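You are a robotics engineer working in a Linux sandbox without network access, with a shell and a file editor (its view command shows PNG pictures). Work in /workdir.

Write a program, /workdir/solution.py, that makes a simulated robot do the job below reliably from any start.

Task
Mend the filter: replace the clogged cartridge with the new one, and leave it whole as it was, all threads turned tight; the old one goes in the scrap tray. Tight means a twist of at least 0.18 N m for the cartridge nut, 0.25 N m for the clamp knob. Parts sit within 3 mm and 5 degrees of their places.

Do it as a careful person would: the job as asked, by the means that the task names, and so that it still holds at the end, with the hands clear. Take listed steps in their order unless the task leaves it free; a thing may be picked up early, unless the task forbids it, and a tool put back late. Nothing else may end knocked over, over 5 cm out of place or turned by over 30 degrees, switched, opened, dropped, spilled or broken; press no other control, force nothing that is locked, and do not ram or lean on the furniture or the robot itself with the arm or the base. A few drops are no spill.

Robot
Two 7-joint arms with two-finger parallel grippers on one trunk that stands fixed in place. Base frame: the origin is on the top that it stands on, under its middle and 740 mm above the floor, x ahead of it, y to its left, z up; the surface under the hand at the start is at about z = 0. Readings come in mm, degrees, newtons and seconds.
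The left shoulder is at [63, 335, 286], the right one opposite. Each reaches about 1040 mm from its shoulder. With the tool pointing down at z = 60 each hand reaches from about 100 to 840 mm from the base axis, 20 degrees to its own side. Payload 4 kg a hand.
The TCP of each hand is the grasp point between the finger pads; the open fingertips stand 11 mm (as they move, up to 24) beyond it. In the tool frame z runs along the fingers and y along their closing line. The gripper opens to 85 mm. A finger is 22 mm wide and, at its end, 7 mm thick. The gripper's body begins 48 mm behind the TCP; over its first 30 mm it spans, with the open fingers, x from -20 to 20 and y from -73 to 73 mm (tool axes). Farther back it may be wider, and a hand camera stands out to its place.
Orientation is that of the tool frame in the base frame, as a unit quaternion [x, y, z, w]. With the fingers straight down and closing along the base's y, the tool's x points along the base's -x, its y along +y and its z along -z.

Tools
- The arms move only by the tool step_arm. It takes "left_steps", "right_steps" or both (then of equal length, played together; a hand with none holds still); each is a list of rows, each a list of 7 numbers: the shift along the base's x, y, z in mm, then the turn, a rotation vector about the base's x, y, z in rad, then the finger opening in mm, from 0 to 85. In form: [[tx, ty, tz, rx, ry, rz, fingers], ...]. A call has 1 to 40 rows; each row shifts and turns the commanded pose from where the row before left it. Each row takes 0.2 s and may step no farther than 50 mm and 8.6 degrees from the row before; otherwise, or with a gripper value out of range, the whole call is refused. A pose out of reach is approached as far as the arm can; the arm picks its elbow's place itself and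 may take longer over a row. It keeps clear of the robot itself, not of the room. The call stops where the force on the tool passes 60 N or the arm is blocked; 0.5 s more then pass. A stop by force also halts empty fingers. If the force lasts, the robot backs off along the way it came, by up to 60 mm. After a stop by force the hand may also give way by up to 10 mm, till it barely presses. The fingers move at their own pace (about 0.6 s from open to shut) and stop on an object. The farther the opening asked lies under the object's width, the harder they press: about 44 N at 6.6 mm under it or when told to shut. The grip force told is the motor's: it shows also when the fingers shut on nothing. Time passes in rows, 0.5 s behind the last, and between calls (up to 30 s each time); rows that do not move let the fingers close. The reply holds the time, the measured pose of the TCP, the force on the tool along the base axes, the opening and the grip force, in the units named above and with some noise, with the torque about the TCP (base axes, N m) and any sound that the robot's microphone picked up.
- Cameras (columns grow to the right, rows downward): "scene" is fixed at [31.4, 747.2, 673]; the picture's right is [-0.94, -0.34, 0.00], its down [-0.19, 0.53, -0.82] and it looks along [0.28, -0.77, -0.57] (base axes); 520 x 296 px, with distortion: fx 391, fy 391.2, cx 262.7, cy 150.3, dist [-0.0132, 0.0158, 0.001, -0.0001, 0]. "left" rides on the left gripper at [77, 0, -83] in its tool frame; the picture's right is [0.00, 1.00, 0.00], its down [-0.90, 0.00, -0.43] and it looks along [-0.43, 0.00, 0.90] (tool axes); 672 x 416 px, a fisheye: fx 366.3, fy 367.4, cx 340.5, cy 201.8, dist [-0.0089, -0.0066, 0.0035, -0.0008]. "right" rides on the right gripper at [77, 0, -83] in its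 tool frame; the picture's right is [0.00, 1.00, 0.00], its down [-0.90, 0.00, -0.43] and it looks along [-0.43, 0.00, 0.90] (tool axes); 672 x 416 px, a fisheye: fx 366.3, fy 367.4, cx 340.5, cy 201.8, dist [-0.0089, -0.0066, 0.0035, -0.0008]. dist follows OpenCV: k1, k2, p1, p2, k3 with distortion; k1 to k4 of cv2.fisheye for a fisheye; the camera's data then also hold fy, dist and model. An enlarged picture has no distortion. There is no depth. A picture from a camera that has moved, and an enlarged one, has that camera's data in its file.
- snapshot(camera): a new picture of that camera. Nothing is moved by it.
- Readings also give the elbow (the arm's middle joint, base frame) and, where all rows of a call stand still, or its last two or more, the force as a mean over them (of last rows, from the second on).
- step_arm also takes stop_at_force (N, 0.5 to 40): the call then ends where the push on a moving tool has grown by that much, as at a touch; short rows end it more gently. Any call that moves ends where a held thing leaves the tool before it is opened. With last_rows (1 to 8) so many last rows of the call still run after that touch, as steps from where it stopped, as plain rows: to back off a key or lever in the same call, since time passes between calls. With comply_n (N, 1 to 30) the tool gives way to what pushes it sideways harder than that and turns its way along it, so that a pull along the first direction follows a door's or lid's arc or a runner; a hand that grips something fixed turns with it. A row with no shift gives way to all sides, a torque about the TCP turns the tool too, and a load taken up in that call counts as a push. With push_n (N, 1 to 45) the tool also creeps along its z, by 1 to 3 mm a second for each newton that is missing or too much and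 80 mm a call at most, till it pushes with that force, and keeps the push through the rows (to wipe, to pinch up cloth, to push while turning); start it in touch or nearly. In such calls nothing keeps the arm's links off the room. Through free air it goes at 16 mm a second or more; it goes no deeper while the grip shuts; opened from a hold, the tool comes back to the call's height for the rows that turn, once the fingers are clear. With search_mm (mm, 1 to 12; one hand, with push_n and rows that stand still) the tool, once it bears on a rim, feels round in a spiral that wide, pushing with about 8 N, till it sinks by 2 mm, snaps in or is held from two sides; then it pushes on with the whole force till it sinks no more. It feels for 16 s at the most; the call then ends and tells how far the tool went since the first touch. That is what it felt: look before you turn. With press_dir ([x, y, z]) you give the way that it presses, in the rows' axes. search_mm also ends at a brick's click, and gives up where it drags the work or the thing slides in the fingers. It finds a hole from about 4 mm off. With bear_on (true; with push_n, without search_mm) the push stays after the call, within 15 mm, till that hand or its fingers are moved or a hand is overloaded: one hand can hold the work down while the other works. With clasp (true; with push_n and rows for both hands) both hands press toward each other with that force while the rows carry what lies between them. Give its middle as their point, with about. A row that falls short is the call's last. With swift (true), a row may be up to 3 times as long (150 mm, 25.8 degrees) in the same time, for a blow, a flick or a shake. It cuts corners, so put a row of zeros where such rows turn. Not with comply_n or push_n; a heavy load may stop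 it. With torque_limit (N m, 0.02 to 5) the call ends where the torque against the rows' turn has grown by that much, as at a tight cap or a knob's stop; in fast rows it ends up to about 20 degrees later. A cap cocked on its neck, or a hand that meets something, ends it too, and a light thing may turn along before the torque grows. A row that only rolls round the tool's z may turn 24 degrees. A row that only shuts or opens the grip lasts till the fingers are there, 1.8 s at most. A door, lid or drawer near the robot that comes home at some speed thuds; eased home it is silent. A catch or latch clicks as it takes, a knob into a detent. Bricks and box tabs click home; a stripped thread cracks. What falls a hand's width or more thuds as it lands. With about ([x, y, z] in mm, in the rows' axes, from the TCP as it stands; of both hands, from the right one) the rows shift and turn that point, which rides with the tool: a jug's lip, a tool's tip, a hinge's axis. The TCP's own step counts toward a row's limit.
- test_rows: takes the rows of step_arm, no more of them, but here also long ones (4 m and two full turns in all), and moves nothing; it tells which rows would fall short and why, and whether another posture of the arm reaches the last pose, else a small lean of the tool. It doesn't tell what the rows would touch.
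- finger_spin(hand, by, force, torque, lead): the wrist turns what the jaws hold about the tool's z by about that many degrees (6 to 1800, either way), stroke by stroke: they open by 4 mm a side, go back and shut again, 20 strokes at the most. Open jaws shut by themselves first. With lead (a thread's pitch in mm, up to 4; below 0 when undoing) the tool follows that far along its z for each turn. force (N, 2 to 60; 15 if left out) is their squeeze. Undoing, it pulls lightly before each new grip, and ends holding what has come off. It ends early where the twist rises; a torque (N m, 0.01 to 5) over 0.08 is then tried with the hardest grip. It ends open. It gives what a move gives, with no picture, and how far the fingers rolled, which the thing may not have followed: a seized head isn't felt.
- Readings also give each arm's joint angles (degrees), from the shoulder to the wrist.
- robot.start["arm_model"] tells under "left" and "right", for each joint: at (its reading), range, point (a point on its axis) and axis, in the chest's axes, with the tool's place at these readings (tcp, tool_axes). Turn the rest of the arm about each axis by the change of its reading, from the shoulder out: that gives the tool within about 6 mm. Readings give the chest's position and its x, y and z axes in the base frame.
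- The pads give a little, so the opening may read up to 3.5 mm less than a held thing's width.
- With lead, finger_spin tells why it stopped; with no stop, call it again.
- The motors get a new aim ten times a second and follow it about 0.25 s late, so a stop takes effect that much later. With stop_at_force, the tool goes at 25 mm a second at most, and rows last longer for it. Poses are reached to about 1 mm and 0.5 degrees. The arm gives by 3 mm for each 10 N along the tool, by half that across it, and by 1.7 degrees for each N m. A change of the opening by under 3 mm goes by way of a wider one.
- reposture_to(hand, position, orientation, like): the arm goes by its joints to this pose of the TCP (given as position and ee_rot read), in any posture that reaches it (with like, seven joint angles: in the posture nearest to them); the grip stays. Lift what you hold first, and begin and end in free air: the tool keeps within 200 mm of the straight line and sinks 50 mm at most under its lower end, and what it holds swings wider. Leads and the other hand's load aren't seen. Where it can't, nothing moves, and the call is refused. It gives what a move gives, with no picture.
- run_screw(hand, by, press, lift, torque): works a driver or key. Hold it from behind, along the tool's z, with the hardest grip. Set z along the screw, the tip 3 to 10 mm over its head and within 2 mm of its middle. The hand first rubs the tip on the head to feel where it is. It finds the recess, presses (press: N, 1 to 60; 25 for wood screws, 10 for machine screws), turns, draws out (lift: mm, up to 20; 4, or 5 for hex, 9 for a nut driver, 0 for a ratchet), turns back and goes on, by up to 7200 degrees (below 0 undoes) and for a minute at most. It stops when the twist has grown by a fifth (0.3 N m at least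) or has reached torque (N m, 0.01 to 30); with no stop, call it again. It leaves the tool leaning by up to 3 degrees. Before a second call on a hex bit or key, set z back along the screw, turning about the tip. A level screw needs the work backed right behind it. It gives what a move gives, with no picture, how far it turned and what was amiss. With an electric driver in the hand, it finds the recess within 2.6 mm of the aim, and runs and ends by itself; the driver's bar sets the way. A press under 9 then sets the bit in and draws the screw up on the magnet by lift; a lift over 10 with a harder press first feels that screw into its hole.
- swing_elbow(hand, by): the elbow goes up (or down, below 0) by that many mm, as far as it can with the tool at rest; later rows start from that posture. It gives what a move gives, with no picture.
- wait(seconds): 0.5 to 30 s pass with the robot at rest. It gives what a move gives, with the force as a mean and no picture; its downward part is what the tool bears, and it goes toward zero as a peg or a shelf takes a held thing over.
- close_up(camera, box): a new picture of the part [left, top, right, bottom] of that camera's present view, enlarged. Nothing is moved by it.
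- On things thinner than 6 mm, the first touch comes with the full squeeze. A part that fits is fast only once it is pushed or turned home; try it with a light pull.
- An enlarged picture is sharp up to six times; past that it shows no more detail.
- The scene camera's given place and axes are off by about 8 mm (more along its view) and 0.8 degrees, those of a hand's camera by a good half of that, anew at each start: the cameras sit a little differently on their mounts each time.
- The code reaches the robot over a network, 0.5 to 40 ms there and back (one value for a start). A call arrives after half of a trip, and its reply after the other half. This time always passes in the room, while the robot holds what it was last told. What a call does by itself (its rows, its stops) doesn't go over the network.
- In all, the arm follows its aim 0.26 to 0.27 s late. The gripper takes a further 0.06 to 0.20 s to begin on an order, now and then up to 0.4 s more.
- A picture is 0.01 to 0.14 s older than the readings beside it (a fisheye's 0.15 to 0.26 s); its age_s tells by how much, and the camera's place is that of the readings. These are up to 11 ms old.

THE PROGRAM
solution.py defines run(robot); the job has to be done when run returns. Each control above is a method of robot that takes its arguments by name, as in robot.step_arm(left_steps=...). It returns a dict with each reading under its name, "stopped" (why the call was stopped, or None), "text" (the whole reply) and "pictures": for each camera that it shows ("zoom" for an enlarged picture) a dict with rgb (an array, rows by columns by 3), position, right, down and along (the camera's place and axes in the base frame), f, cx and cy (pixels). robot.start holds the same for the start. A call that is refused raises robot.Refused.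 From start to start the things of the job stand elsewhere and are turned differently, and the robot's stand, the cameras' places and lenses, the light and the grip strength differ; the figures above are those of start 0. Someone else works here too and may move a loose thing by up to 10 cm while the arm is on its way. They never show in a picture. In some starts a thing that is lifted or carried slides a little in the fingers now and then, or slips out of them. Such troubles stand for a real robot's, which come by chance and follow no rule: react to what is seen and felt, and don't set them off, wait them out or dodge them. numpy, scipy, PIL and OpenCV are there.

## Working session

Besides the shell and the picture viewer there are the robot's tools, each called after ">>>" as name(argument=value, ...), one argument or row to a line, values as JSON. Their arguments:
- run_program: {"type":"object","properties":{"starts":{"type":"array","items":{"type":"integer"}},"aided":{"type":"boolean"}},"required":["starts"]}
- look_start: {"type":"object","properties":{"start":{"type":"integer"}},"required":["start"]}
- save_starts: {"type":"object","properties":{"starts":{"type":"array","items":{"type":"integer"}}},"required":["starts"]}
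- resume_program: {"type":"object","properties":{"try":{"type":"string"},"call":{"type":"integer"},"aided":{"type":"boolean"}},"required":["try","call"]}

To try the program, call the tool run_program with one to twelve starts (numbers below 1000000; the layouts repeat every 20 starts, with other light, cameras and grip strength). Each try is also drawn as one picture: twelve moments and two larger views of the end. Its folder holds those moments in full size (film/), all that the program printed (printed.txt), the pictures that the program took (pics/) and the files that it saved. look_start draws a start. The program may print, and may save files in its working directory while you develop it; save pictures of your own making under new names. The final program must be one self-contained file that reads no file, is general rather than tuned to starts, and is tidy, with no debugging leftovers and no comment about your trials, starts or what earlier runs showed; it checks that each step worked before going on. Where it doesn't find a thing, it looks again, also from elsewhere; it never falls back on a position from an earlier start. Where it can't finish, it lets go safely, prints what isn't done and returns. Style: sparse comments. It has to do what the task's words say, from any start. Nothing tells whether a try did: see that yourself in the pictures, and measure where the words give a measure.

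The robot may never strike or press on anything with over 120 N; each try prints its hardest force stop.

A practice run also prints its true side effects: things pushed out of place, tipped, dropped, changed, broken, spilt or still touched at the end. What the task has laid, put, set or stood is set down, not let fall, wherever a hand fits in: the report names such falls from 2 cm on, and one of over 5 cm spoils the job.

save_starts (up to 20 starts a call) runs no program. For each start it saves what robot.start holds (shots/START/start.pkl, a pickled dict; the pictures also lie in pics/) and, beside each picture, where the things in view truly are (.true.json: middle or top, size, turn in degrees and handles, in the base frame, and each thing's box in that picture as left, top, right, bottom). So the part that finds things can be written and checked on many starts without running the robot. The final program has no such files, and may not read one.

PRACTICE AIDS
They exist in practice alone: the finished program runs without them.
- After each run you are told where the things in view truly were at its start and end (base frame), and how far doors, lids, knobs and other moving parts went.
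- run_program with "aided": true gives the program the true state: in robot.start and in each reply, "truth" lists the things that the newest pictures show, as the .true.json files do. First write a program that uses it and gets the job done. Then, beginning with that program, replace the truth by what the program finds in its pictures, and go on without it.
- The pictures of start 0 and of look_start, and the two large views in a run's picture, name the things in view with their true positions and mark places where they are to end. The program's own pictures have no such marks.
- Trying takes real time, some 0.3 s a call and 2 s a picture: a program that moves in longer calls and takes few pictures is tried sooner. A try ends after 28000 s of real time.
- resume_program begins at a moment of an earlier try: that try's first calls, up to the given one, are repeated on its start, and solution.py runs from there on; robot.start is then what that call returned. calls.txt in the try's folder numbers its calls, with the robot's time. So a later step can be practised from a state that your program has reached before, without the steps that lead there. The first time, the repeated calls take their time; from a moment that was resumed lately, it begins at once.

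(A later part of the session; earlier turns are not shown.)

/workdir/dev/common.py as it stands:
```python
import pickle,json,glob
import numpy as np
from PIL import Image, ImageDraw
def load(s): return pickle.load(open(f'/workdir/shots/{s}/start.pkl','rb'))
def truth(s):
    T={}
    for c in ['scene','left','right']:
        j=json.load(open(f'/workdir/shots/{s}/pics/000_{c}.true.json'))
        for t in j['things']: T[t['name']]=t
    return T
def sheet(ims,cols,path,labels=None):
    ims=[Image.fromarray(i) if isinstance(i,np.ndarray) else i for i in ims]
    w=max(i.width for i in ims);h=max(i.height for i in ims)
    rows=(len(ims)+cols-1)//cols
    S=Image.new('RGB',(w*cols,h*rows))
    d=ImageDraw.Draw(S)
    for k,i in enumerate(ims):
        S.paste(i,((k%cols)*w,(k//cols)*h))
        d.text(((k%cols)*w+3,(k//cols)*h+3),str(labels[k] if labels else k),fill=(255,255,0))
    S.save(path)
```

```bash
cd /workdir && cat src/f_job.py; cat dev/hooks.py dev/ds.py dev/x_drop.py
```

```text
class Job:
    def __init__(self, robot):
        self.robot = robot
        self.hand = Hand(robot)
        self.camera = Camera(self.hand)
        self.scene = Scene(robot.start)
        self.pilot = Pilot(self.hand, self.scene)
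        self.sweep = None

    # Looking

    def lookouts(self):
        """Wide pictures from high up; yields all taken so far after each round."""
        hand, views = self.hand, []
        hand.fingers(85)
        for places, yaw in ((LOOKOUTS, 0.0), (MORE_LOOKOUTS, -180.0), (MORE_LOOKOUTS, -90.0)):
            hand.rise(330)
            hand.attempt(at(HUB, 370), tilt=0)
            hand.roll(yaw)
            for xy in places:
                hand.attempt(at(xy, 500) - attitude(yaw, -20).apply(self.camera.place), yaw, -20)
                views.append(self.camera.wide())
                self.scene.carve(views[-1])
            yield views

    def survey(self):
        scene = self.scene
        for views in self.lookouts():
            scene.tray = spot_tray(views)
            cartridges = [foot for score, foot in spot_part(NEW, views) if score > 0.4]
            if scene.tray and cartridges:
                scene.loose[NEW] = cartridges[0]
                scene.open[scene.near(cartridges[0], 50)] = True
                if any(self.find_axis(xy) for xy in spot_filter(views)[:2]):
                    return
        raise Trouble('the filter, the new cartridge or the scrap tray is not to be seen')

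    def find_axis(self, xy):
        """Finds the filter's axis, and the camera's error, from pictures taken all round it."""
        hand, scene, camera = self.hand, self.scene, self.camera
        scene.filter, camera.fix = xy, np.zeros(6)
        hand.go(at(HUB, 330), tilt=0)
        hand.roll(-180)
        self.sweep = low, high = self.pilot.free_sweep()
        yaws = np.linspace(min(high, low + 240), low, 4)
        self.pilot.travel(at(xy, 280), yaws[0])
        views = [camera.close(at(xy, 50), 80)]
        scene.filter, met = fit_filter(camera, views, xy, 22)
        if met > 0.6:
            hand.go(at(scene.filter, 190))
            for yaw in yaws:
                hand.roll(yaw)
                views.append(camera.close(at(scene.filter, 65), 70))
            scene.filter, met = fit_filter(camera, views, scene.filter, 12)
        return met > 0.6

    def find_tray(self):
        for views in self.lookouts():
            tray = spot_tray(views)
            if tray:
                self.scene.tray = tray
                return
        raise Trouble('the scrap tray is not to be seen')

    def height_on_filter(self, part):
        """How far over its seat a part sits, seen from two sides; None if it is not on the rod."""
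        hand, (low, high) = self.hand, self.sweep
        seat = at(self.scene.filter, part.seat)
        first = float(np.clip(hand.aim_yaw, low, high))
        second = max(first - 150, low) if first - low > high - first else min(first + 150, high)
        self.pilot.travel(at(seat, 200), first)
        views = [self.camera.close(seat + part.core * UP, 55)]
        hand.roll(second)
        views.append(self.camera.close(seat + part.core * UP, 55))
        fits = [fit_part(part, views, seat + rise * UP, (2, 2, 10), 3) for rise in (0, 8)]
        foot, met = max(fits, key=lambda fit: fit[1])
        return max(foot[2] - part.seat, 0) if met > 0.45 else None

    def measure(self, part, foot, span):
        """The foot of a part that stands upright near a point, from a close look; or None."""
        foot = at(foot, TRAY_FLOOR if self.scene.in_tray(foot) else 0)
        view = self.camera.close(foot + part.core * UP, part.solids[0][0] + span + 25)
        foot, met = fit_part(part, [view], foot, (20, 20, 0.01), span)
        return foot if met > 0.68 else None

    def inspect(self, part, foot):
        """Brings the hand over a place; True if the part stands there."""
        for _ in range(3):
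            pose = self.pilot.stance(part, foot)
            if not pose:
                return False
            self.pilot.travel(pose[0] + 90 * UP, pose[1])
            guess, foot = foot, self.measure(part, foot, 22)
            if foot is None:
                return False
            if gap(foot, guess) < 8:
                self.scene.loose[part] = foot
                return True
        return False

    def locate(self, part):
        """Makes sure where a part is: where it was left, or else wherever it is found."""
        scene = self.scene
        self.hand.opening = part.opening
        if part in scene.mounted or part in scene.loose and self.inspect(part, scene.loose[part]):
            return
        if scene.loose.pop(part, None) is None:
            height = self.height_on_filter(part)
            if height is not None:
                scene.mounted[part] = height
                return
        tried = list(scene.loose.values())
        for views in self.lookouts():
            guesses = [foot for _, foot in spot_part(part, views) if all(gap(foot, other) > 30 for other in tried)]
            for foot in guesses[:3]:
                self.hand.fingers(part.opening)
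                if self.inspect(part, foot):
                    return
                tried.append(foot)
        raise Trouble('it is nowhere to be seen')

    # Taking and leaving

    def take(self, part):
        if part in self.scene.mounted:
            self.take_off(part)
        else:
            self.pick(part)

    def take_off(self, part):
        hand, (low, high) = self.hand, self.sweep
        grip = at(self.scene.filter, part.seat + part.grip + self.scene.mounted[part])
        self.pilot.travel(at(grip, max(185, grip[2] + 25)), low if part.pitch else float(np.clip(hand.aim_yaw, low, high)))
        if hand.feel_down(grip[2], 6, 5):
            raise Trouble('the hand met something over the filter')
        hand.settle(grip)
        del self.scene.mounted[part]
        hand.grasp(part)
        if part.pitch:
            self.unscrew(part, grip)
        self.lift_off(part)

    def lift_off(self, part):
        self.hand.go(at(self.hand.aim, ROD_TOP + 22 + part.grip), step=12)

    def unscrew(self, part, grip):
        hand, (low, high) = self.hand, self.sweep
        turns = 0.0
        while turns < 10:
            stroke = (high - hand.aim_yaw) / 360
            if not hand.roll(high, part.pitch * stroke):
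                raise Trouble('its thread will not undo')
            turns += stroke
            if hand.comes_up():
                return
            self.regrip(part, grip + part.pitch * turns * UP, low)
        raise Trouble('its thread does not end')

    def regrip(self, part, grip, yaw):
        hand = self.hand
        hand.release(part.width + 10)
        hand.roll(yaw)
        hand.settle(grip)
        hand.grasp(part)

    def pick(self, part):
        hand, foot = self.hand, self.scene.loose[part]
        grip = foot + part.grip * UP
        hand.go(grip + 40 * UP, step=30)
        if hand.feel_down(grip[2], 6, 5):
            raise Trouble('the hand met something on its way down')
        foot = self.measure(part, foot, 10)
        if foot is None or gap(foot, grip) > 6:
            raise Trouble('it is no longer where it was')
        hand.settle(at(foot, grip[2]))
        hand.grasp(part)
        del self.scene.loose[part]
        hand.go(hand.aim + 40 * UP, step=12)

    def set_down(self, part, pose):
        """Lowers the held part until it touches, and lets it go."""
        hand, (pos, yaw, tilt) = self.hand, pose
        rest = pos[2] + part.radius * abs(np.sin(np.radians(tilt)))
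        self.pilot.travel(at(pos, rest + 65), yaw, tilt)
        if not hand.feel_down(rest - 8):
            raise Trouble('it met no ground')
        foot = at(hand.pos + part.grip * hand.rot.apply(UP), 0)
        if hand.pos[2] > rest + 16:
            self.scene.open[self.scene.near(foot, 50), :3] = False
            raise Trouble('something is in its way')
        hand.release(part.opening)
        self.scene.loose[part] = foot
        hand.go(hand.aim + 90 * UP, step=30)

    def park(self, part):
        poses = (self.pilot.stance(part, foot) for foot in self.scene.free_spots(part)[:60:3])
        pose = next(filter(None, poses), None)
        if not pose:
            raise Trouble('there is no room for it on the table')
        self.set_down(part, pose)

    def let_go(self):
        """Frees the hand: a part that is fast stays on the filter, any other is stood on the table."""
        hand, part = self.hand, self.hand.held
        if part and gap(hand.pos, self.scene.filter) < 15 and hand.pos[2] < ROD_TOP + 10 + part.grip:
            if part.pitch and not hand.comes_up():
                hand.release(part.opening)
            else:
                self.lift_off(part)
        if hand.held:
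            self.park(part)
        else:
            hand.fingers(max(hand.width + 15, 60))
        hand.rise(190)

    # Fitting

    def put_on(self, part):
        """Lowers the held part down the rod until it bears on its seat or its thread."""
        hand, (low, high) = self.hand, self.sweep
        home = at(self.scene.filter, part.seat + part.grip)
        top = at(home, ROD_TOP + 22 + part.grip)
        self.pilot.travel(top, high if part.pitch else float(np.clip(hand.aim_yaw, low, high)))
        hand.settle(top)
        for z in sorted({ROD_TOP + part.grip + 5, home[2] + part.mouth + 5, home[2] + 14}, reverse=True):
            if hand.feel_down(z):
                break
            hand.settle(at(home, z))
        else:
            if not hand.feel_down(home[2] - 6):
                raise Trouble('it met no seat')
        highest = home[2] + (part.mouth if part.pitch else 0)
        for _ in range(2):
            if hand.pos[2] > highest + 2.5:
                hand.feel_in()
        if hand.pos[2] > highest + 20:
            raise Trouble('it will not go onto the rod')

    def screw(self, part):
        """Turns the held part home in quick strokes, then in small steps until it is tight."""
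        hand, (low, high) = self.hand, self.sweep
        hand.go(hand.aim - UP)
        turns, twists = 0.0, None
        while turns < 9 and len(twists or ()) < 40:
            if hand.aim_yaw < low + 8:
                if turns < 1.1 and hand.comes_up():
                    raise Trouble('its thread has not caught')
                rise = max(part.mouth - part.pitch * turns, 0)
                self.regrip(part, at(self.scene.filter, part.seat + part.grip + rise), high)
            yaw = hand.yaw
            if twists is None:
                if not hand.roll(low, -part.pitch * (hand.aim_yaw - low) / 360, torque_limit=0.12):
                    twists = []
            else:
                hand.roll(hand.aim_yaw - 4)
                twists.append(hand.torque)
                if sum(twist > part.twist for twist in twists) == 2:
                    return
                if len(twists) > 10 and np.mean(twists[-8:]) < 0.08:
                    twists = None
            turns += (yaw - hand.yaw) / 360
        raise Trouble('it does not get tight')

    # The steps; each can start afresh from wherever a mishap has left its part

    def remove(self, part):
        self.locate(part)
        if part in self.scene.mounted:
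            self.take_off(part)
            self.park(part)

    def scrap(self, part):
        scene = self.scene
        self.locate(part)
        if part in scene.loose:
            if self.lies_in_tray(part):
                return
            self.find_tray()
            self.locate(part)
        self.take(part)
        middle = at(scene.tray[0], TRAY_FLOOR)
        outward = at(middle - scene.shoulder, 0) / gap(middle, scene.shoulder)
        pose = self.pilot.stance(part, middle) or self.pilot.stance(part, middle + 18 * outward, (0, -7, 7, -14, 14, -20, 20))
        if not pose:
            raise Trouble('the scrap tray is out of reach')
        self.set_down(part, pose)
        if self.measure(part, scene.loose[part], 22) is None or not self.lies_in_tray(part):
            raise Trouble('it is not in the scrap tray')

    def lies_in_tray(self, part):
        """Whether the ground all round a part shows the tray's colour."""
        foot = at(self.scene.loose[part], TRAY_FLOOR)
        view, ring = self.camera.close(foot, 80), foot + circle(part.radius + 8, 10, 48)
        return view.shows('tray', ring).sum() > max(12, 5 * view.shows('table', ring).sum())

    def fit(self, part):
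        self.locate(part)
        self.take(part)
        self.put_on(part)
        if part.pitch:
            self.screw(part)
        self.hand.release(part.opening)
        self.scene.mounted[part] = self.height_on_filter(part) or 0.0
        if self.scene.mounted[part] > 3.2:
            raise Trouble('it sits too high')

    def persist(self, step, part):
        """Does a step, and again after each mishap."""
        for attempt in range(7):
            try:
                if attempt:
                    self.let_go()
                return step(part)
            except Trouble as trouble:
                print(f'{part.name}: {trouble}')
        raise Trouble(f'the {part.name} keeps giving trouble')

    def withdraw(self):
        """Leaves the hand empty and clear of everything, as far as it can."""
        for _ in range(3):
            with suppress(Trouble, self.robot.Refused):
                self.let_go()
                self.hand.rise(330)
                self.hand.attempt(at(HUB, 370), tilt=0)
                return


def run(robot):
    job = Job(robot)
    steps = [(job.remove, KNOB), (job.remove, COVER), (job.remove, NUT), (job.scrap, OLD),
             (job.fit, NEW), (job.fit, NUT), (job.fit, COVER), (job.fit, KNOB)]
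    try:
        job.pilot.park_left()
        job.hand.reposture()
        job.survey()
        while steps:
            job.persist(*steps[0])
            del steps[0]
        print('The filter is mended.')
    except (Trouble, robot.Refused) as trouble:
        print(f'Stopped: {trouble}. Not done:', ', '.join(f'{step.__name__} the {part.name}' for step, part in steps))
    job.withdraw()


# ---- development only
import pickle, traceback, sys, time
NAMES={'clamp knob':'clamp knob','cover':'filter cover','cartridge nut':'cartridge nut','clogged cartridge':'clogged cartridge','new cartridge':'new cartridge'}
def _fmt(x):
    if isinstance(x,Part): return x.name
    if isinstance(x,(np.ndarray,float,np.floating)): return str(np.round(x,2))
    if isinstance(x,(tuple,list)): return '('+' '.join(_fmt(v) for v in x[:8])+')'
    if isinstance(x,(View,Camera)): return 'v'
    return str(x)
class Log:
    def __init__(s,r): s._r=r; s.start=r.start; s.Refused=r.Refused; s.n=0; s.f=open('log.txt','w'); s.T={}; s.data=[]; s.job=None; s.stack=[]; s.clock=0; s.see(r.start)
    def see(s,r):
        for t in r.get('truth') or []: s.T[t['name']]=t
    def w(s,*a): print(*a,file=s.f,flush=True)
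    def __getattr__(s,name):
        def f(**k):
            try: r=getattr(s._r,name)(**k)
            except s.Refused as e: s.w('REFUSED',name,e); raise
            s.n+=1; h='right'; s.see(r)
            if h+'_position' in r:
                s.clock=r['clock']
                q=Rot.from_quat(r[h+'_ee_rot']); x=q.apply([0,1,0])
                ex=[l[:330] for l in r['text'].split('\n') if not l.startswith(('left_','right_','chest','clock','right joints','left joints'))]
                s.w(s.n,name[:6],len(k.get('right_steps',[])),r['clock'],'p',r[h+'_position'],'yaw %.1f'%np.degrees(np.arctan2(-x[0],x[1])),'F',r.get(h+'_mean force',r[h+'_contact_force']),'T',r[h+'_torque'][2],'w',r[h+'_gripper_width'],'gf',r[h+'_grip_force'],*ex)
            elif name=='test_rows': s.w(s.n,name,r['text'][:150])
            elif r.get('pictures'):
                pic=dict(list(r['pictures'].values())[0]); H=s.job.hand
                pic['rgb']=cv2.imencode('.jpg',pic['rgb'],[1,97])[1]; tag=s.stack[-1] if s.stack else ''
                s.data.append(dict(tag=tag,n=s.n,pic=pic,p=H.pos.copy(),q=H.rot.as_quat(),w=H.width,truth=r.get('truth'),fix=s.job.camera.fix.copy(),axis=s.job.scene.filter))
                s.w(s.n,name,len(s.data)-1,tag,[(t['centre'],t['tilt']) for t in r.get('truth') or [] if any(k in tag and v==t['name'] for k,v in NAMES.items())])
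            return r
        return f
LOG=None
def _trace(owner,name):
    f=owner[name] if isinstance(owner,dict) else getattr(owner,name)
    def g(*a,**k):
        args=' '.join(_fmt(x) for x in a if not isinstance(x,(Job,Hand,Pilot)) and not callable(x))
        LOG.stack.append(name+' '+' '.join(x.name for x in a if isinstance(x,Part)))
        if not isinstance(owner,dict) and owner is Job: LOG.w('  >',name,args)
        try: r=f(*a,**k)
        except Trouble as e: LOG.w('  !',name,e); raise
        finally: LOG.stack.pop()
        if r is not None or name in('height_on_filter','measure'): LOG.w('  #',name,args[:30],'=',_fmt(r))
        return r
    g.__name__=name
    if isinstance(owner,dict): owner[name]=g
    else: setattr(owner,name,g)
for _n in [n for n in vars(Job) if not n.startswith('_') and n not in('lookouts','regrip','take','persist')]: _trace(Job,_n)
for _n in ('fit_part','fit_filter','spot_part'): _trace(globals(),_n)
_trace(Pilot,'free_sweep'); _trace(Pilot,'choose'); _trace(Hand,'comes_up')
_init=Job.__init__
def _job_init(self,robot): _init(self,robot); LOG.job=self
Job.__init__=_job_init
_run=run
def run(robot):
    global LOG
    LOG=log=Log(robot); t0=time.process_time()
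    try:
        globals().get('experiment',_run)(log); print('t',log.clock,'cpu',round(time.process_time()-t0))
    except Exception as e:
        log.w(traceback.format_exc()); print('CRASH',log.clock,repr(e))
    finally:
        pickle.dump(dict(start={k:v for k,v in robot.start.items() if k!='pictures'}|{'pictures':{'right':robot.start['pictures']['right']}},data=log.data),open('data.pkl','wb'))
import sys,time; sys.path.insert(0,'/workdir/dev')
from common import *
for f in sorted(glob.glob('/workdir/src/[a-d]_*.py')): exec(open(f).read())
NAMES={'knob':'clamp knob','cover':'filter cover','nut':'cartridge nut','clogged':'clogged cartridge','old':'clogged cartridge','new':'new cartridge'}
class Fake: pass
class Run:
    def __init__(s,name):
        P=pickle.load(open(f'/workdir/runs/{name}/data.pkl','rb')); s.D=P['data']; s.name=name; s.start=P['start']
        r=Fake(); r.start=P['start']; s.h=Hand(r); s.cam=Camera(s.h); s.cam.fix=s.D[-1]['fix']; s.axis=s.D[-1]['axis']
    def rgb(s,k): return cv2.imdecode(s.D[k]['pic']['rgb'],1)
    def view(s,k):
        d=s.D[k]; s.h.pos=np.array(d['p'],float); s.h.rot=Rot.from_quat(d['q']); s.h.width=d['w']
        return View(s.cam,dict(d['pic'],rgb=s.rgb(k)))
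    def true(s,k,name=None):
        d=s.D[k]; n=NAMES[name or next(w for w in d['tag'].split(' ') if w in NAMES)]
        return next((t for t in d['truth'] or [] if t['name']==n),None)
    def find(s,pat):
        import re
        if pat[0]=='#': return list(eval('np.r_['+pat[1:]+']'))
        return [k for k,d in enumerate(s.D) if re.search(pat,d['tag'])]
if __name__=='__main__':
    ims=[];labs=[]; w=int(sys.argv[4])
    for name in sys.argv[1].split(','):
        R=Run(name)
        for k in R.find(sys.argv[2]):
            im=Image.fromarray(R.rgb(k)); im.thumbnail((w,int(w*float(sys.argv[5]) if len(sys.argv)>5 else w)),Image.LANCZOS); ims.append(im); labs.append(f"{name[9:]}:{k} {R.D[k]['tag']}")
    sheet(ims,int(sys.argv[3]),'/workdir/view/a.png',labs)


def experiment(robot):
    import random
    job = Job(robot); hand, scene, pilot = job.hand, job.scene, job.pilot
    rng = np.random.default_rng(int(abs(robot.start['right_position'][1]) * 10))
    pilot.park_left(); hand.reposture(); job.survey()
    def drop(part, height, speed):
        spots = scene.free_spots(COVER)
        spot = spots[int(rng.integers(0, min(len(spots), 25)))]
        pose = pilot.stance(part, spot)
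        way = heading(rng.uniform(0, 360))
        pilot.travel(at(spot - way * speed * 0.5, height + part.grip), pose[1])
        rows = [[*map(float, way * speed * 0.2), 0.0, 0.0, 0.0, 0.0 if k < 1 else part.width + 8.0] for k in range(5)]
        hand.held = None; hand.opening = part.width + 8
        hand.play(rows); hand.resync(); hand.pause(); hand.pause()
        robot.stack.append('drop ' + part.name); job.camera.wide(); robot.stack.pop()
        t = robot.T[NAMES[part.name]]
        print(part.name, height, speed, 'tilt', t['tilt'], 'z', t['centre'][2], 'off', round(gap(t['centre'], spot)))
        scene.loose[part] = at(t['centre'], 0)
        return t['tilt'] < 3
    def photos(part):
        xy = scene.loose[part]; robot.stack.append('rest ' + part.name)
        hand.fingers(85)
        for yaw in (-30, -180):
            try:
                pilot.travel(at(xy, 200), yaw); job.camera.close(at(xy, 25), part.height / 2 + 50)
            except Trouble: pass
        robot.stack.pop()
    for part in (KNOB, COVER, NUT, OLD):
        job.locate(part); job.take(part)
        for k in range(4):
            if not drop(part, int(rng.choice([60, 166, 166])), int(rng.choice([0, 75, 150]))):
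                photos(part); break
            if k < 3:
                job.locate(part); job.take(part)
    robot.stack.append('lookout'); next(job.lookouts())
```

View /workdir/start0/pics/000_scene.png

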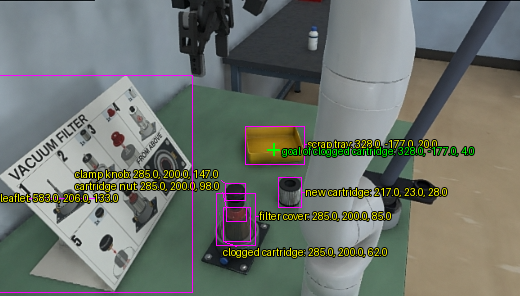

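```bash
cd /workdir && ls runs | tail -40; ls runs/014*7* | head -20; cat dev/common.py; cat dev/t_rest.py; nproc; free -g
```

```text
008_start0
009_start0
010_start1
010_start11
010_start12
010_start16
010_start17
010_start19
010_start2
010_start3
010_start5
010_start7
010_start8
010_start9
011_start0
011_start5
011_start9
012_start3
013_start1
013_start12
013_start13
013_start14
013_start16
013_start2
013_start4
013_start5
013_start6
013_start7
013_start8
013_start9
014_start12
014_start2
014_start5
014_start7
015_start0
015_start1
015_start14
015_start17
015_start4
015_start6
calls.txt
data.pkl
film
film.png
log.txt
pics
printed.txt
solution.py
import pickle,json,glob
import numpy as np
from PIL import Image, ImageDraw
def load(s): return pickle.load(open(f'/workdir/shots/{s}/start.pkl','rb'))
def truth(s):
    T={}
    for c in ['scene','left','right']:
        j=json.load(open(f'/workdir/shots/{s}/pics/000_{c}.true.json'))
        for t in j['things']: T[t['name']]=t
    return T
def sheet(ims,cols,path,labels=None):
    ims=[Image.fromarray(i) if isinstance(i,np.ndarray) else i for i in ims]
    w=max(i.width for i in ims);h=max(i.height for i in ims)
    rows=(len(ims)+cols-1)//cols
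    S=Image.new('RGB',(w*cols,h*rows))
    d=ImageDraw.Draw(S)
    for k,i in enumerate(ims):
        S.paste(i,((k%cols)*w,(k//cols)*h))
        d.text(((k%cols)*w+3,(k//cols)*h+3),str(labels[k] if labels else k),fill=(255,255,0))
    S.save(path)
from ds import *
import ds
P={'cover':COVER,'nut':NUT,'knob':KNOB,'clogged':OLD}
rng=np.random.default_rng(0); ims=[]
if len(sys.argv)>1: ds.KIND=lambda part,rest: ('green',-1) if rest.lean else part.edge
for n in sorted(glob.glob('/workdir/runs/015*')):
    R=Run(n.split('/')[-1]); ks=R.find('^rest')
    for k in ks[::2]:
        key=next(w for w in R.D[k]['tag'].split(' ') if w in P); part=P[key]; t=R.true(k); V=[R.view(k),R.view(k+1)]
        if key=='cover':
            m=cv2.erode(V[0].maps['dark'].astype(np.uint8),np.ones((15,15))); c,_,st,mid=cv2.connectedComponentsWithStats(m)
            pts=[V[0].on_level(p,part.level(part.core,t['tilt'])) for p in mid[1:]]; g=min(pts,key=lambda p:abs(gap(p,t['centre'])-43*np.sin(np.radians(t['tilt']))))
        else: g=np.array(t['centre'])
        t0=time.time(); g=at(g,0)+[*rng.uniform(-8,8,2),0]; rest,met=fit_rest(part,V,g)
        up=fit_part(part,V,Rest(g),22)[1]
        hz=[round(sum(haze(v,r.place(GLASS_POINTS)) for v in V),3) for r in (rest,Rest(rest.place(2*part.core*UP),90,rest.way+180))] if key=='cover' else ''
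        print(R.name[9:],key,t['tilt'],'->',rest.lean,rest.way,round(met,2),'up',round(up,2),np.round(rest.place(part.height/2*UP)-t['centre'],1),hz,round(time.time()-t0,1))
        im=R.rgb(k+1).copy()
        for p in V[1].project(rest.place(part.points)): cv2.circle(im,tuple(np.round(p).astype(int)),3,(255,0,255),-1)
        ims.append(cv2.resize(im,(270,270),interpolation=cv2.INTER_AREA))
sheet(ims,6,'/workdir/view/a.png')
2
               total        used        free      shared  buff/cache   available
Mem:               3           0           3           0           0           3
Swap:              0           0           0
```

```bash
cd /workdir && ls runs | head -20; ls runs/001*/pics | head -30; ls pics view | head -60; cat runs/014_start7/printed.txt; cut -c1-220 runs/014_start7/log.txt | head -90
```

```text
002_start0
003_start0
004_start0
005_start0
006_start0
007_start0
008_start0
009_start0
010_start1
010_start11
010_start12
010_start16
010_start17
010_start19
010_start2
010_start3
010_start5
010_start7
010_start8
010_start9
pics:

view:
a.png
b.png
lefts.png
scenes.png
The filter is mended.
t 793.4 cpu 12
1 step_a 0 3.8 p [456.6, -51.8, 384.9] yaw -0.0 F [0.1, -0.5, 0.8] T -0.02 w 85.1 gf 0.1
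2 repost 0 5.8 p [289.5, -90.4, 389.6] yaw 0.3 F [-0.4, -0.9, 0.4] T -0.01 w 85.1 gf 0.1
  > survey 
3 step_a 1 6.5 p [290.1, -90.7, 389.4] yaw 0.2 F [0.18, -0.16, 0.36] T -0.03 w 85.1 gf 0.0
4 step_a 3 7.7 p [279.5, 0.8, 370.8] yaw 0.1 F [0.4, 0.3, -0.8] T 0.01 w 85.1 gf 0.0
5 step_a 1 8.4 p [279.4, 0.5, 370.8] yaw -0.3 F [-0.2, 0.4, -0.2] T -0.01 w 85.1 gf 0.1
6 step_a 4 9.8 p [273.7, -170.0, 394.9] yaw -0.4 F [0.5, 0.0, 1.0] T 0.04 w 85.1 gf 0.0
7 wait 0 10.8 p [273.8, -169.8, 394.9] yaw -0.3 F [0.2, 0.18, 0.23] T -0.03 w 85.1 gf 0.0
8 snapshot 0 survey  []
9 step_a 3 12.1 p [374.6, -110.0, 395.0] yaw -0.3 F [0.1, 0.2, -0.2] T 0.01 w 85.1 gf 0.0
10 wait 0 13.1 p [374.4, -110.4, 395.4] yaw -0.3 F [-0.07, -0.16, -0.16] T 0.02 w 85.1 gf 0.0
11 snapshot 1 survey  []
12 step_a 4 15.4 p [364.9, 58.6, 396.4] yaw -0.4 F [0.3, 0.4, 0.2] T 0.0 w 85.1 gf 0.1
13 wait 0 16.4 p [364.9, 58.7, 396.4] yaw -0.4 F [-0.1, -0.08, 0.07] T 0.0 w 85.1 gf 0.1
14 snapshot 2 survey  []
15 step_a 3 17.7 p [264.5, 129.4, 395.9] yaw -0.4 F [0.2, 0.7, -0.1] T 0.05 w 85.1 gf 0.0
16 wait 0 18.7 p [265.0, 128.9, 396.3] yaw -0.3 F [0.19, 0.02, 0.22] T -0.02 w 85.1 gf 0.1
17 snapshot 3 survey  []
  # spot_part new cartridge (v v v v) = ((0.9 [278.  64.   0.]) (0.29 [  80. -308.    0.]) (0.28 [308. 190.   0.]) (0.28 [ 80. 304.   0.]) (0.27 [254. 190.   0.]) (0.27 [470. 166.   0.]) (0.24 [254. 286.   0.]) (0.21 [31
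  > find_axis [282.95 246.59]
18 step_a 4 23.6 p [280.8, 0.9, 330.3] yaw -0.5 F [-0.1, 0.9, 0.0] T 0.03 w 85.1 gf 0.0
19 step_a 8 27.6 p [280.9, -0.1, 330.2] yaw 179.9 F [0.2, -1.0, 0.0] T 0.02 w 85.1 gf 0.1
20 test_rows every row is in reach
21 test_rows every row is in reach
22 test_rows every row is in reach
23 test_rows every row is in reach
24 test_rows every row is in reach
25 test_rows every row is in reach
26 test_rows every row is in reach
27 test_rows every row is in reach
  # free_sweep  = (-305.0 65.0)
28 test_rows every row is in reach
29 step_a 6 30.4 p [282.7, 245.4, 280.9] yaw 179.7 F [-0.8, 0.0, -1.3] T -0.05 w 85.1 gf 0.1
30 step_a 5 32.7 p [282.8, 247.0, 281.4] yaw -65.3 F [-0.6, -0.2, 0.1] T -0.01 w 85.1 gf 0.0
31 wait 0 33.7 p [282.9, 247.2, 281.6] yaw -65.3 F [-0.07, 0.09, 0.06] T -0.01 w 85.1 gf 0.1
32 close_up 4 find_axis  []
  # fit_filter v (v) [282.95 246.59] 22 = ([282.25 250.97] 0.99)
33 step_a 3 35.4 p [283.3, 251.4, 192.1] yaw -65.3 F [-0.7, -0.1, 0.1] T -0.02 w 85.1 gf 0.1
34 step_a 1 36.9 p [283.0, 251.6, 191.1] yaw -65.3 F [-0.04, -0.04, 0.11] T 0.02 w 85.1 gf 0.1
35 wait 0 37.9 p [283.0, 251.7, 191.1] yaw -65.3 F [-0.15, -0.16, 0.09] T 0.02 w 85.1 gf 0.0
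36 close_up 5 find_axis  []
37 step_a 4 39.7 p [282.3, 251.4, 190.2] yaw -145.6 F [-1.3, -0.1, 0.2] T 0.02 w 85.1 gf 0.0
38 wait 0 40.7 p [282.8, 251.1, 190.1] yaw -145.3 F [-0.08, -0.05, 0.1] T 0.02 w 85.1 gf 0.1
39 close_up 6 find_axis  []
40 step_a 4 43.0 p [282.8, 251.2, 190.7] yaw 134.6 F [-0.2, -0.1, -0.3] T 0.01 w 85.1 gf 0.0
41 wait 0 44.0 p [282.8, 251.2, 190.6] yaw 134.7 F [0.24, 0.05, 0.14] T -0.05 w 85.1 gf 0.1
42 close_up 7 find_axis  []
43 step_a 4 46.1 p [282.5, 251.4, 191.0] yaw 54.7 F [-1.0, -0.2, 0.4] T -0.01 w 85.1 gf 0.0
44 wait 0 47.2 p [283.0, 251.4, 190.9] yaw 54.7 F [0.11, 0.02, 0.12] T 0.01 w 85.1 gf 0.1
45 close_up 8 find_axis  []
  # fit_filter v (v v v v v) [282.25 250.97]  = ([284.79 250.07] 0.99)
  # find_axis [282.95 246.59] = True
  > remove clamp knob
  > locate clamp knob
  > take_off clamp knob
46 step_a 1 49.3 p [284.8, 250.1, 186.7] yaw 54.7 F [-0.6, -0.1, 0.8] T 0.01 w 67.9 gf 0.0
47 step_a 5 50.8 p [284.9, 250.0, 161.3] yaw 54.7 F [-0.1, 0.3, -0.4] T 0.0 w 67.9 gf 0.0
48 step_a 2 51.8 p [285.1, 249.9, 161.7] yaw 54.7 F [0.07, 0.02, 0.05] T -0.03 w 67.9 gf 0.1
49 step_a 1 53.5 p [285.0, 250.0, 161.8] yaw 54.7 F [0.06, -0.3, 0.1] T -0.08 w 39.8 gf 38.0
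  > unscrew clamp knob [284.79 250.07 161.  ]
50 step_a 16 59.6 p [285.0, 249.9, 163.1] yaw 64.8 F [-0.3, -2.2, 0.3] T 0.02 w 39.8 gf 38.1
51 step_a 4 61.0 p [285.0, 249.9, 163.1] yaw 64.7 F [0.08, 1.61, -9.07] T 0.04 w 39.8 gf 37.9
52 step_a 1 61.7 p [285.0, 249.9, 163.1] yaw 64.7 F [-1.0, -2.9, -4.2] T -0.01 w 39.8 gf 37.5
  # comes_up  = False
53 step_a 1 63.5 p [285.0, 250.0, 163.4] yaw 64.7 F [-0.26, -0.32, -0.32] T 0.01 w 49.4 gf 0.1
54 step_a 16 69.8 p [284.9, 250.2, 163.0] yaw 54.6 F [0.2, -0.4, 0.6] T -0.02 w 49.4 gf 0.0
55 step_a 2 70.7 p [285.3, 250.2, 163.2] yaw 54.8 F [-0.13, 0.16, 0.18] T 0.01 w 49.4 gf 0.1
56 step_a 2 71.7 p [285.3, 250.2, 163.2] yaw 54.8 F [0.5, 0.4, 0.9] T -0.03 w 49.4 gf 0.0
57 step_a 2 72.6 p [284.3, 249.8, 163.1] yaw 54.8 F [0.0, -0.7, -0.7] T 0.02 w 49.4 gf 0.1
58 step_a 2 73.6 p [284.4, 249.8, 163.0] yaw 54.8 F [0.5, -0.7, 0.2] T -0.03 w 49.4 gf 0.1
59 step_a 2 74.5 p [285.3, 250.3, 162.9] yaw 54.8 F [0.5, 0.4, 0.5] T -0.01 w 49.4 gf 0.1
60 step_a 1 76.0 p [285.5, 250.7, 162.9] yaw 54.8 F [0.03, -0.07, 0.04] T -0.03 w 38.3 gf 37.9
61 step_a 16 82.2 p [285.3, 251.0, 164.4] yaw 64.9 F [-0.8, 0.8, -2.5] T 0.06 w 38.3 gf 37.5
62 step_a 4 83.5 p [285.3, 251.0, 164.4] yaw 64.7 F [0.2, 1.6, -9.43] T 0.05 w 38.3 gf 37.3
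63 step_a 1 84.3 p [285.3, 251.0, 164.4] yaw 64.7 F [0.0, -0.4, -5.5] T 0.06 w 38.3 gf 37.6
  # comes_up  = False
64 step_a 1 86.1 p [285.3, 251.0, 164.6] yaw 64.7 F [-0.05, -0.08, -0.42] T 0.01 w 49.7 gf 0.0
65 step_a 16 92.3 p [284.9, 251.2, 164.7] yaw 54.6 F [-0.3, 1.0, 0.3] T 0.0 w 49.7 gf 0.0
66 step_a 2 93.3 p [285.4, 250.8, 164.6] yaw 54.8 F [-0.3, -0.7, -0.3] T 0.02 w 49.7 gf 0.1
67 step_a 2 94.2 p [284.6, 250.4, 164.6] yaw 54.8 F [0.6, 0.1, 0.2] T 0.0 w 49.7 gf 0.0
68 step_a 1 95.9 p [285.0, 250.2, 164.8] yaw 54.8 F [0.24, -0.14, 0.23] T 0.03 w 39.6 gf 37.9
69 step_a 16 102.1 p [284.9, 250.0, 166.0] yaw 64.8 F [-0.9, -0.2, -3.2] T 0.06 w 39.6 gf 37.7
70 step_a 4 103.4 p [284.9, 250.0, 166.0] yaw 64.7 F [-0.52, 1.47, -9.44] T 0.03 w 39.6 gf 37.7
71 step_a 1 104.2 p [284.9, 250.0, 166.0] yaw 64.7 F [-1.4, 0.2, -3.8] T 0.03 w 39.6 gf 37.7
  # comes_up  = False
72 step_a 1 105.1 p [285.0, 250.0, 166.2] yaw 64.7 F [-0.28, -0.18, -0.55] T -0.01 w 49.2 gf 0.0
73 step_a 16 111.3 p [284.7, 250.3, 166.9] yaw 54.5 F [0.1, 0.2, -0.4] T 0.01 w 49.2 gf 0.0
74 step_a 2 112.3 p [285.6, 250.7, 166.8] yaw 54.8 F [-0.3, -1.6, -0.3] T -0.04 w 49.2 gf 0.1
75 step_a 2 113.2 p [284.7, 249.9, 166.3] yaw 54.8 F [1.1, 0.6, 0.3] T -0.01 w 49.2 gf 0.0
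76 step_a 1 114.7 p [285.0, 249.8, 166.6] yaw 54.8 F [0.06, -0.32, 0.42] T 0.0 w 39.4 gf 37.9ls: cannot access 'runs/001*/pics': No such file or directory
```

```bash
cd /workdir && python dev/ds.py 014_start7 '#0:4' 2 672 0.62 && ls runs/002_start0/pics runs/003_start0/pics | head -30
```

```text
runs/002_start0/pics:
000_left.json
000_left.png
000_right.json
000_right.png
000_scene.json
000_scene.png
002_left.json
002_left.png
003_zoom.json
003_zoom.png
004_zoom.json
004_zoom.png
006_left.json
006_left.png
007_zoom.json
007_zoom.png
009_left.json
009_left.png
010_zoom.json
010_zoom.png
014_left.json
014_left.png
015_zoom.json
015_zoom.png
018_left.json
018_left.png
019_zoom.json
019_zoom.png
020_zoom.json
```

View /workdir/view/a.png

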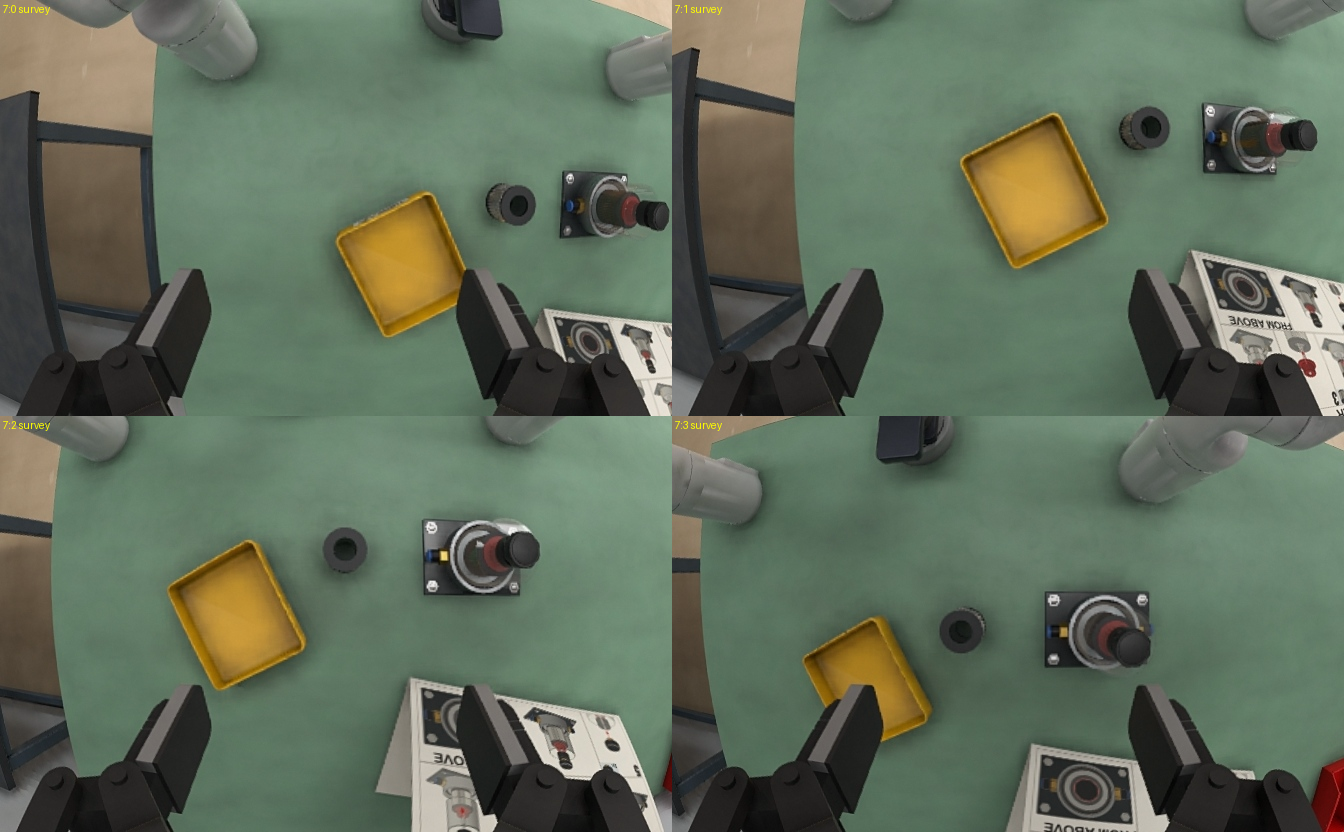

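```bash
cd /workdir && python -c "
import sys; sys.path.insert(0,'dev')
from common import *
fs=sorted(glob.glob('runs/002_start0/pics/*zoom.png')); print(fs)
ims=[Image.open(f).convert('RGB') for f in fs[:6]]
for i in ims: i.thumbnail((460,330))
sheet(ims,3,'view/a.png')"
```

```text
['runs/002_start0/pics/003_zoom.png', 'runs/002_start0/pics/004_zoom.png', 'runs/002_start0/pics/007_zoom.png', 'runs/002_start0/pics/010_zoom.png', 'runs/002_start0/pics/015_zoom.png', 'runs/002_start0/pics/019_zoom.png', 'runs/002_start0/pics/020_zoom.png']
```

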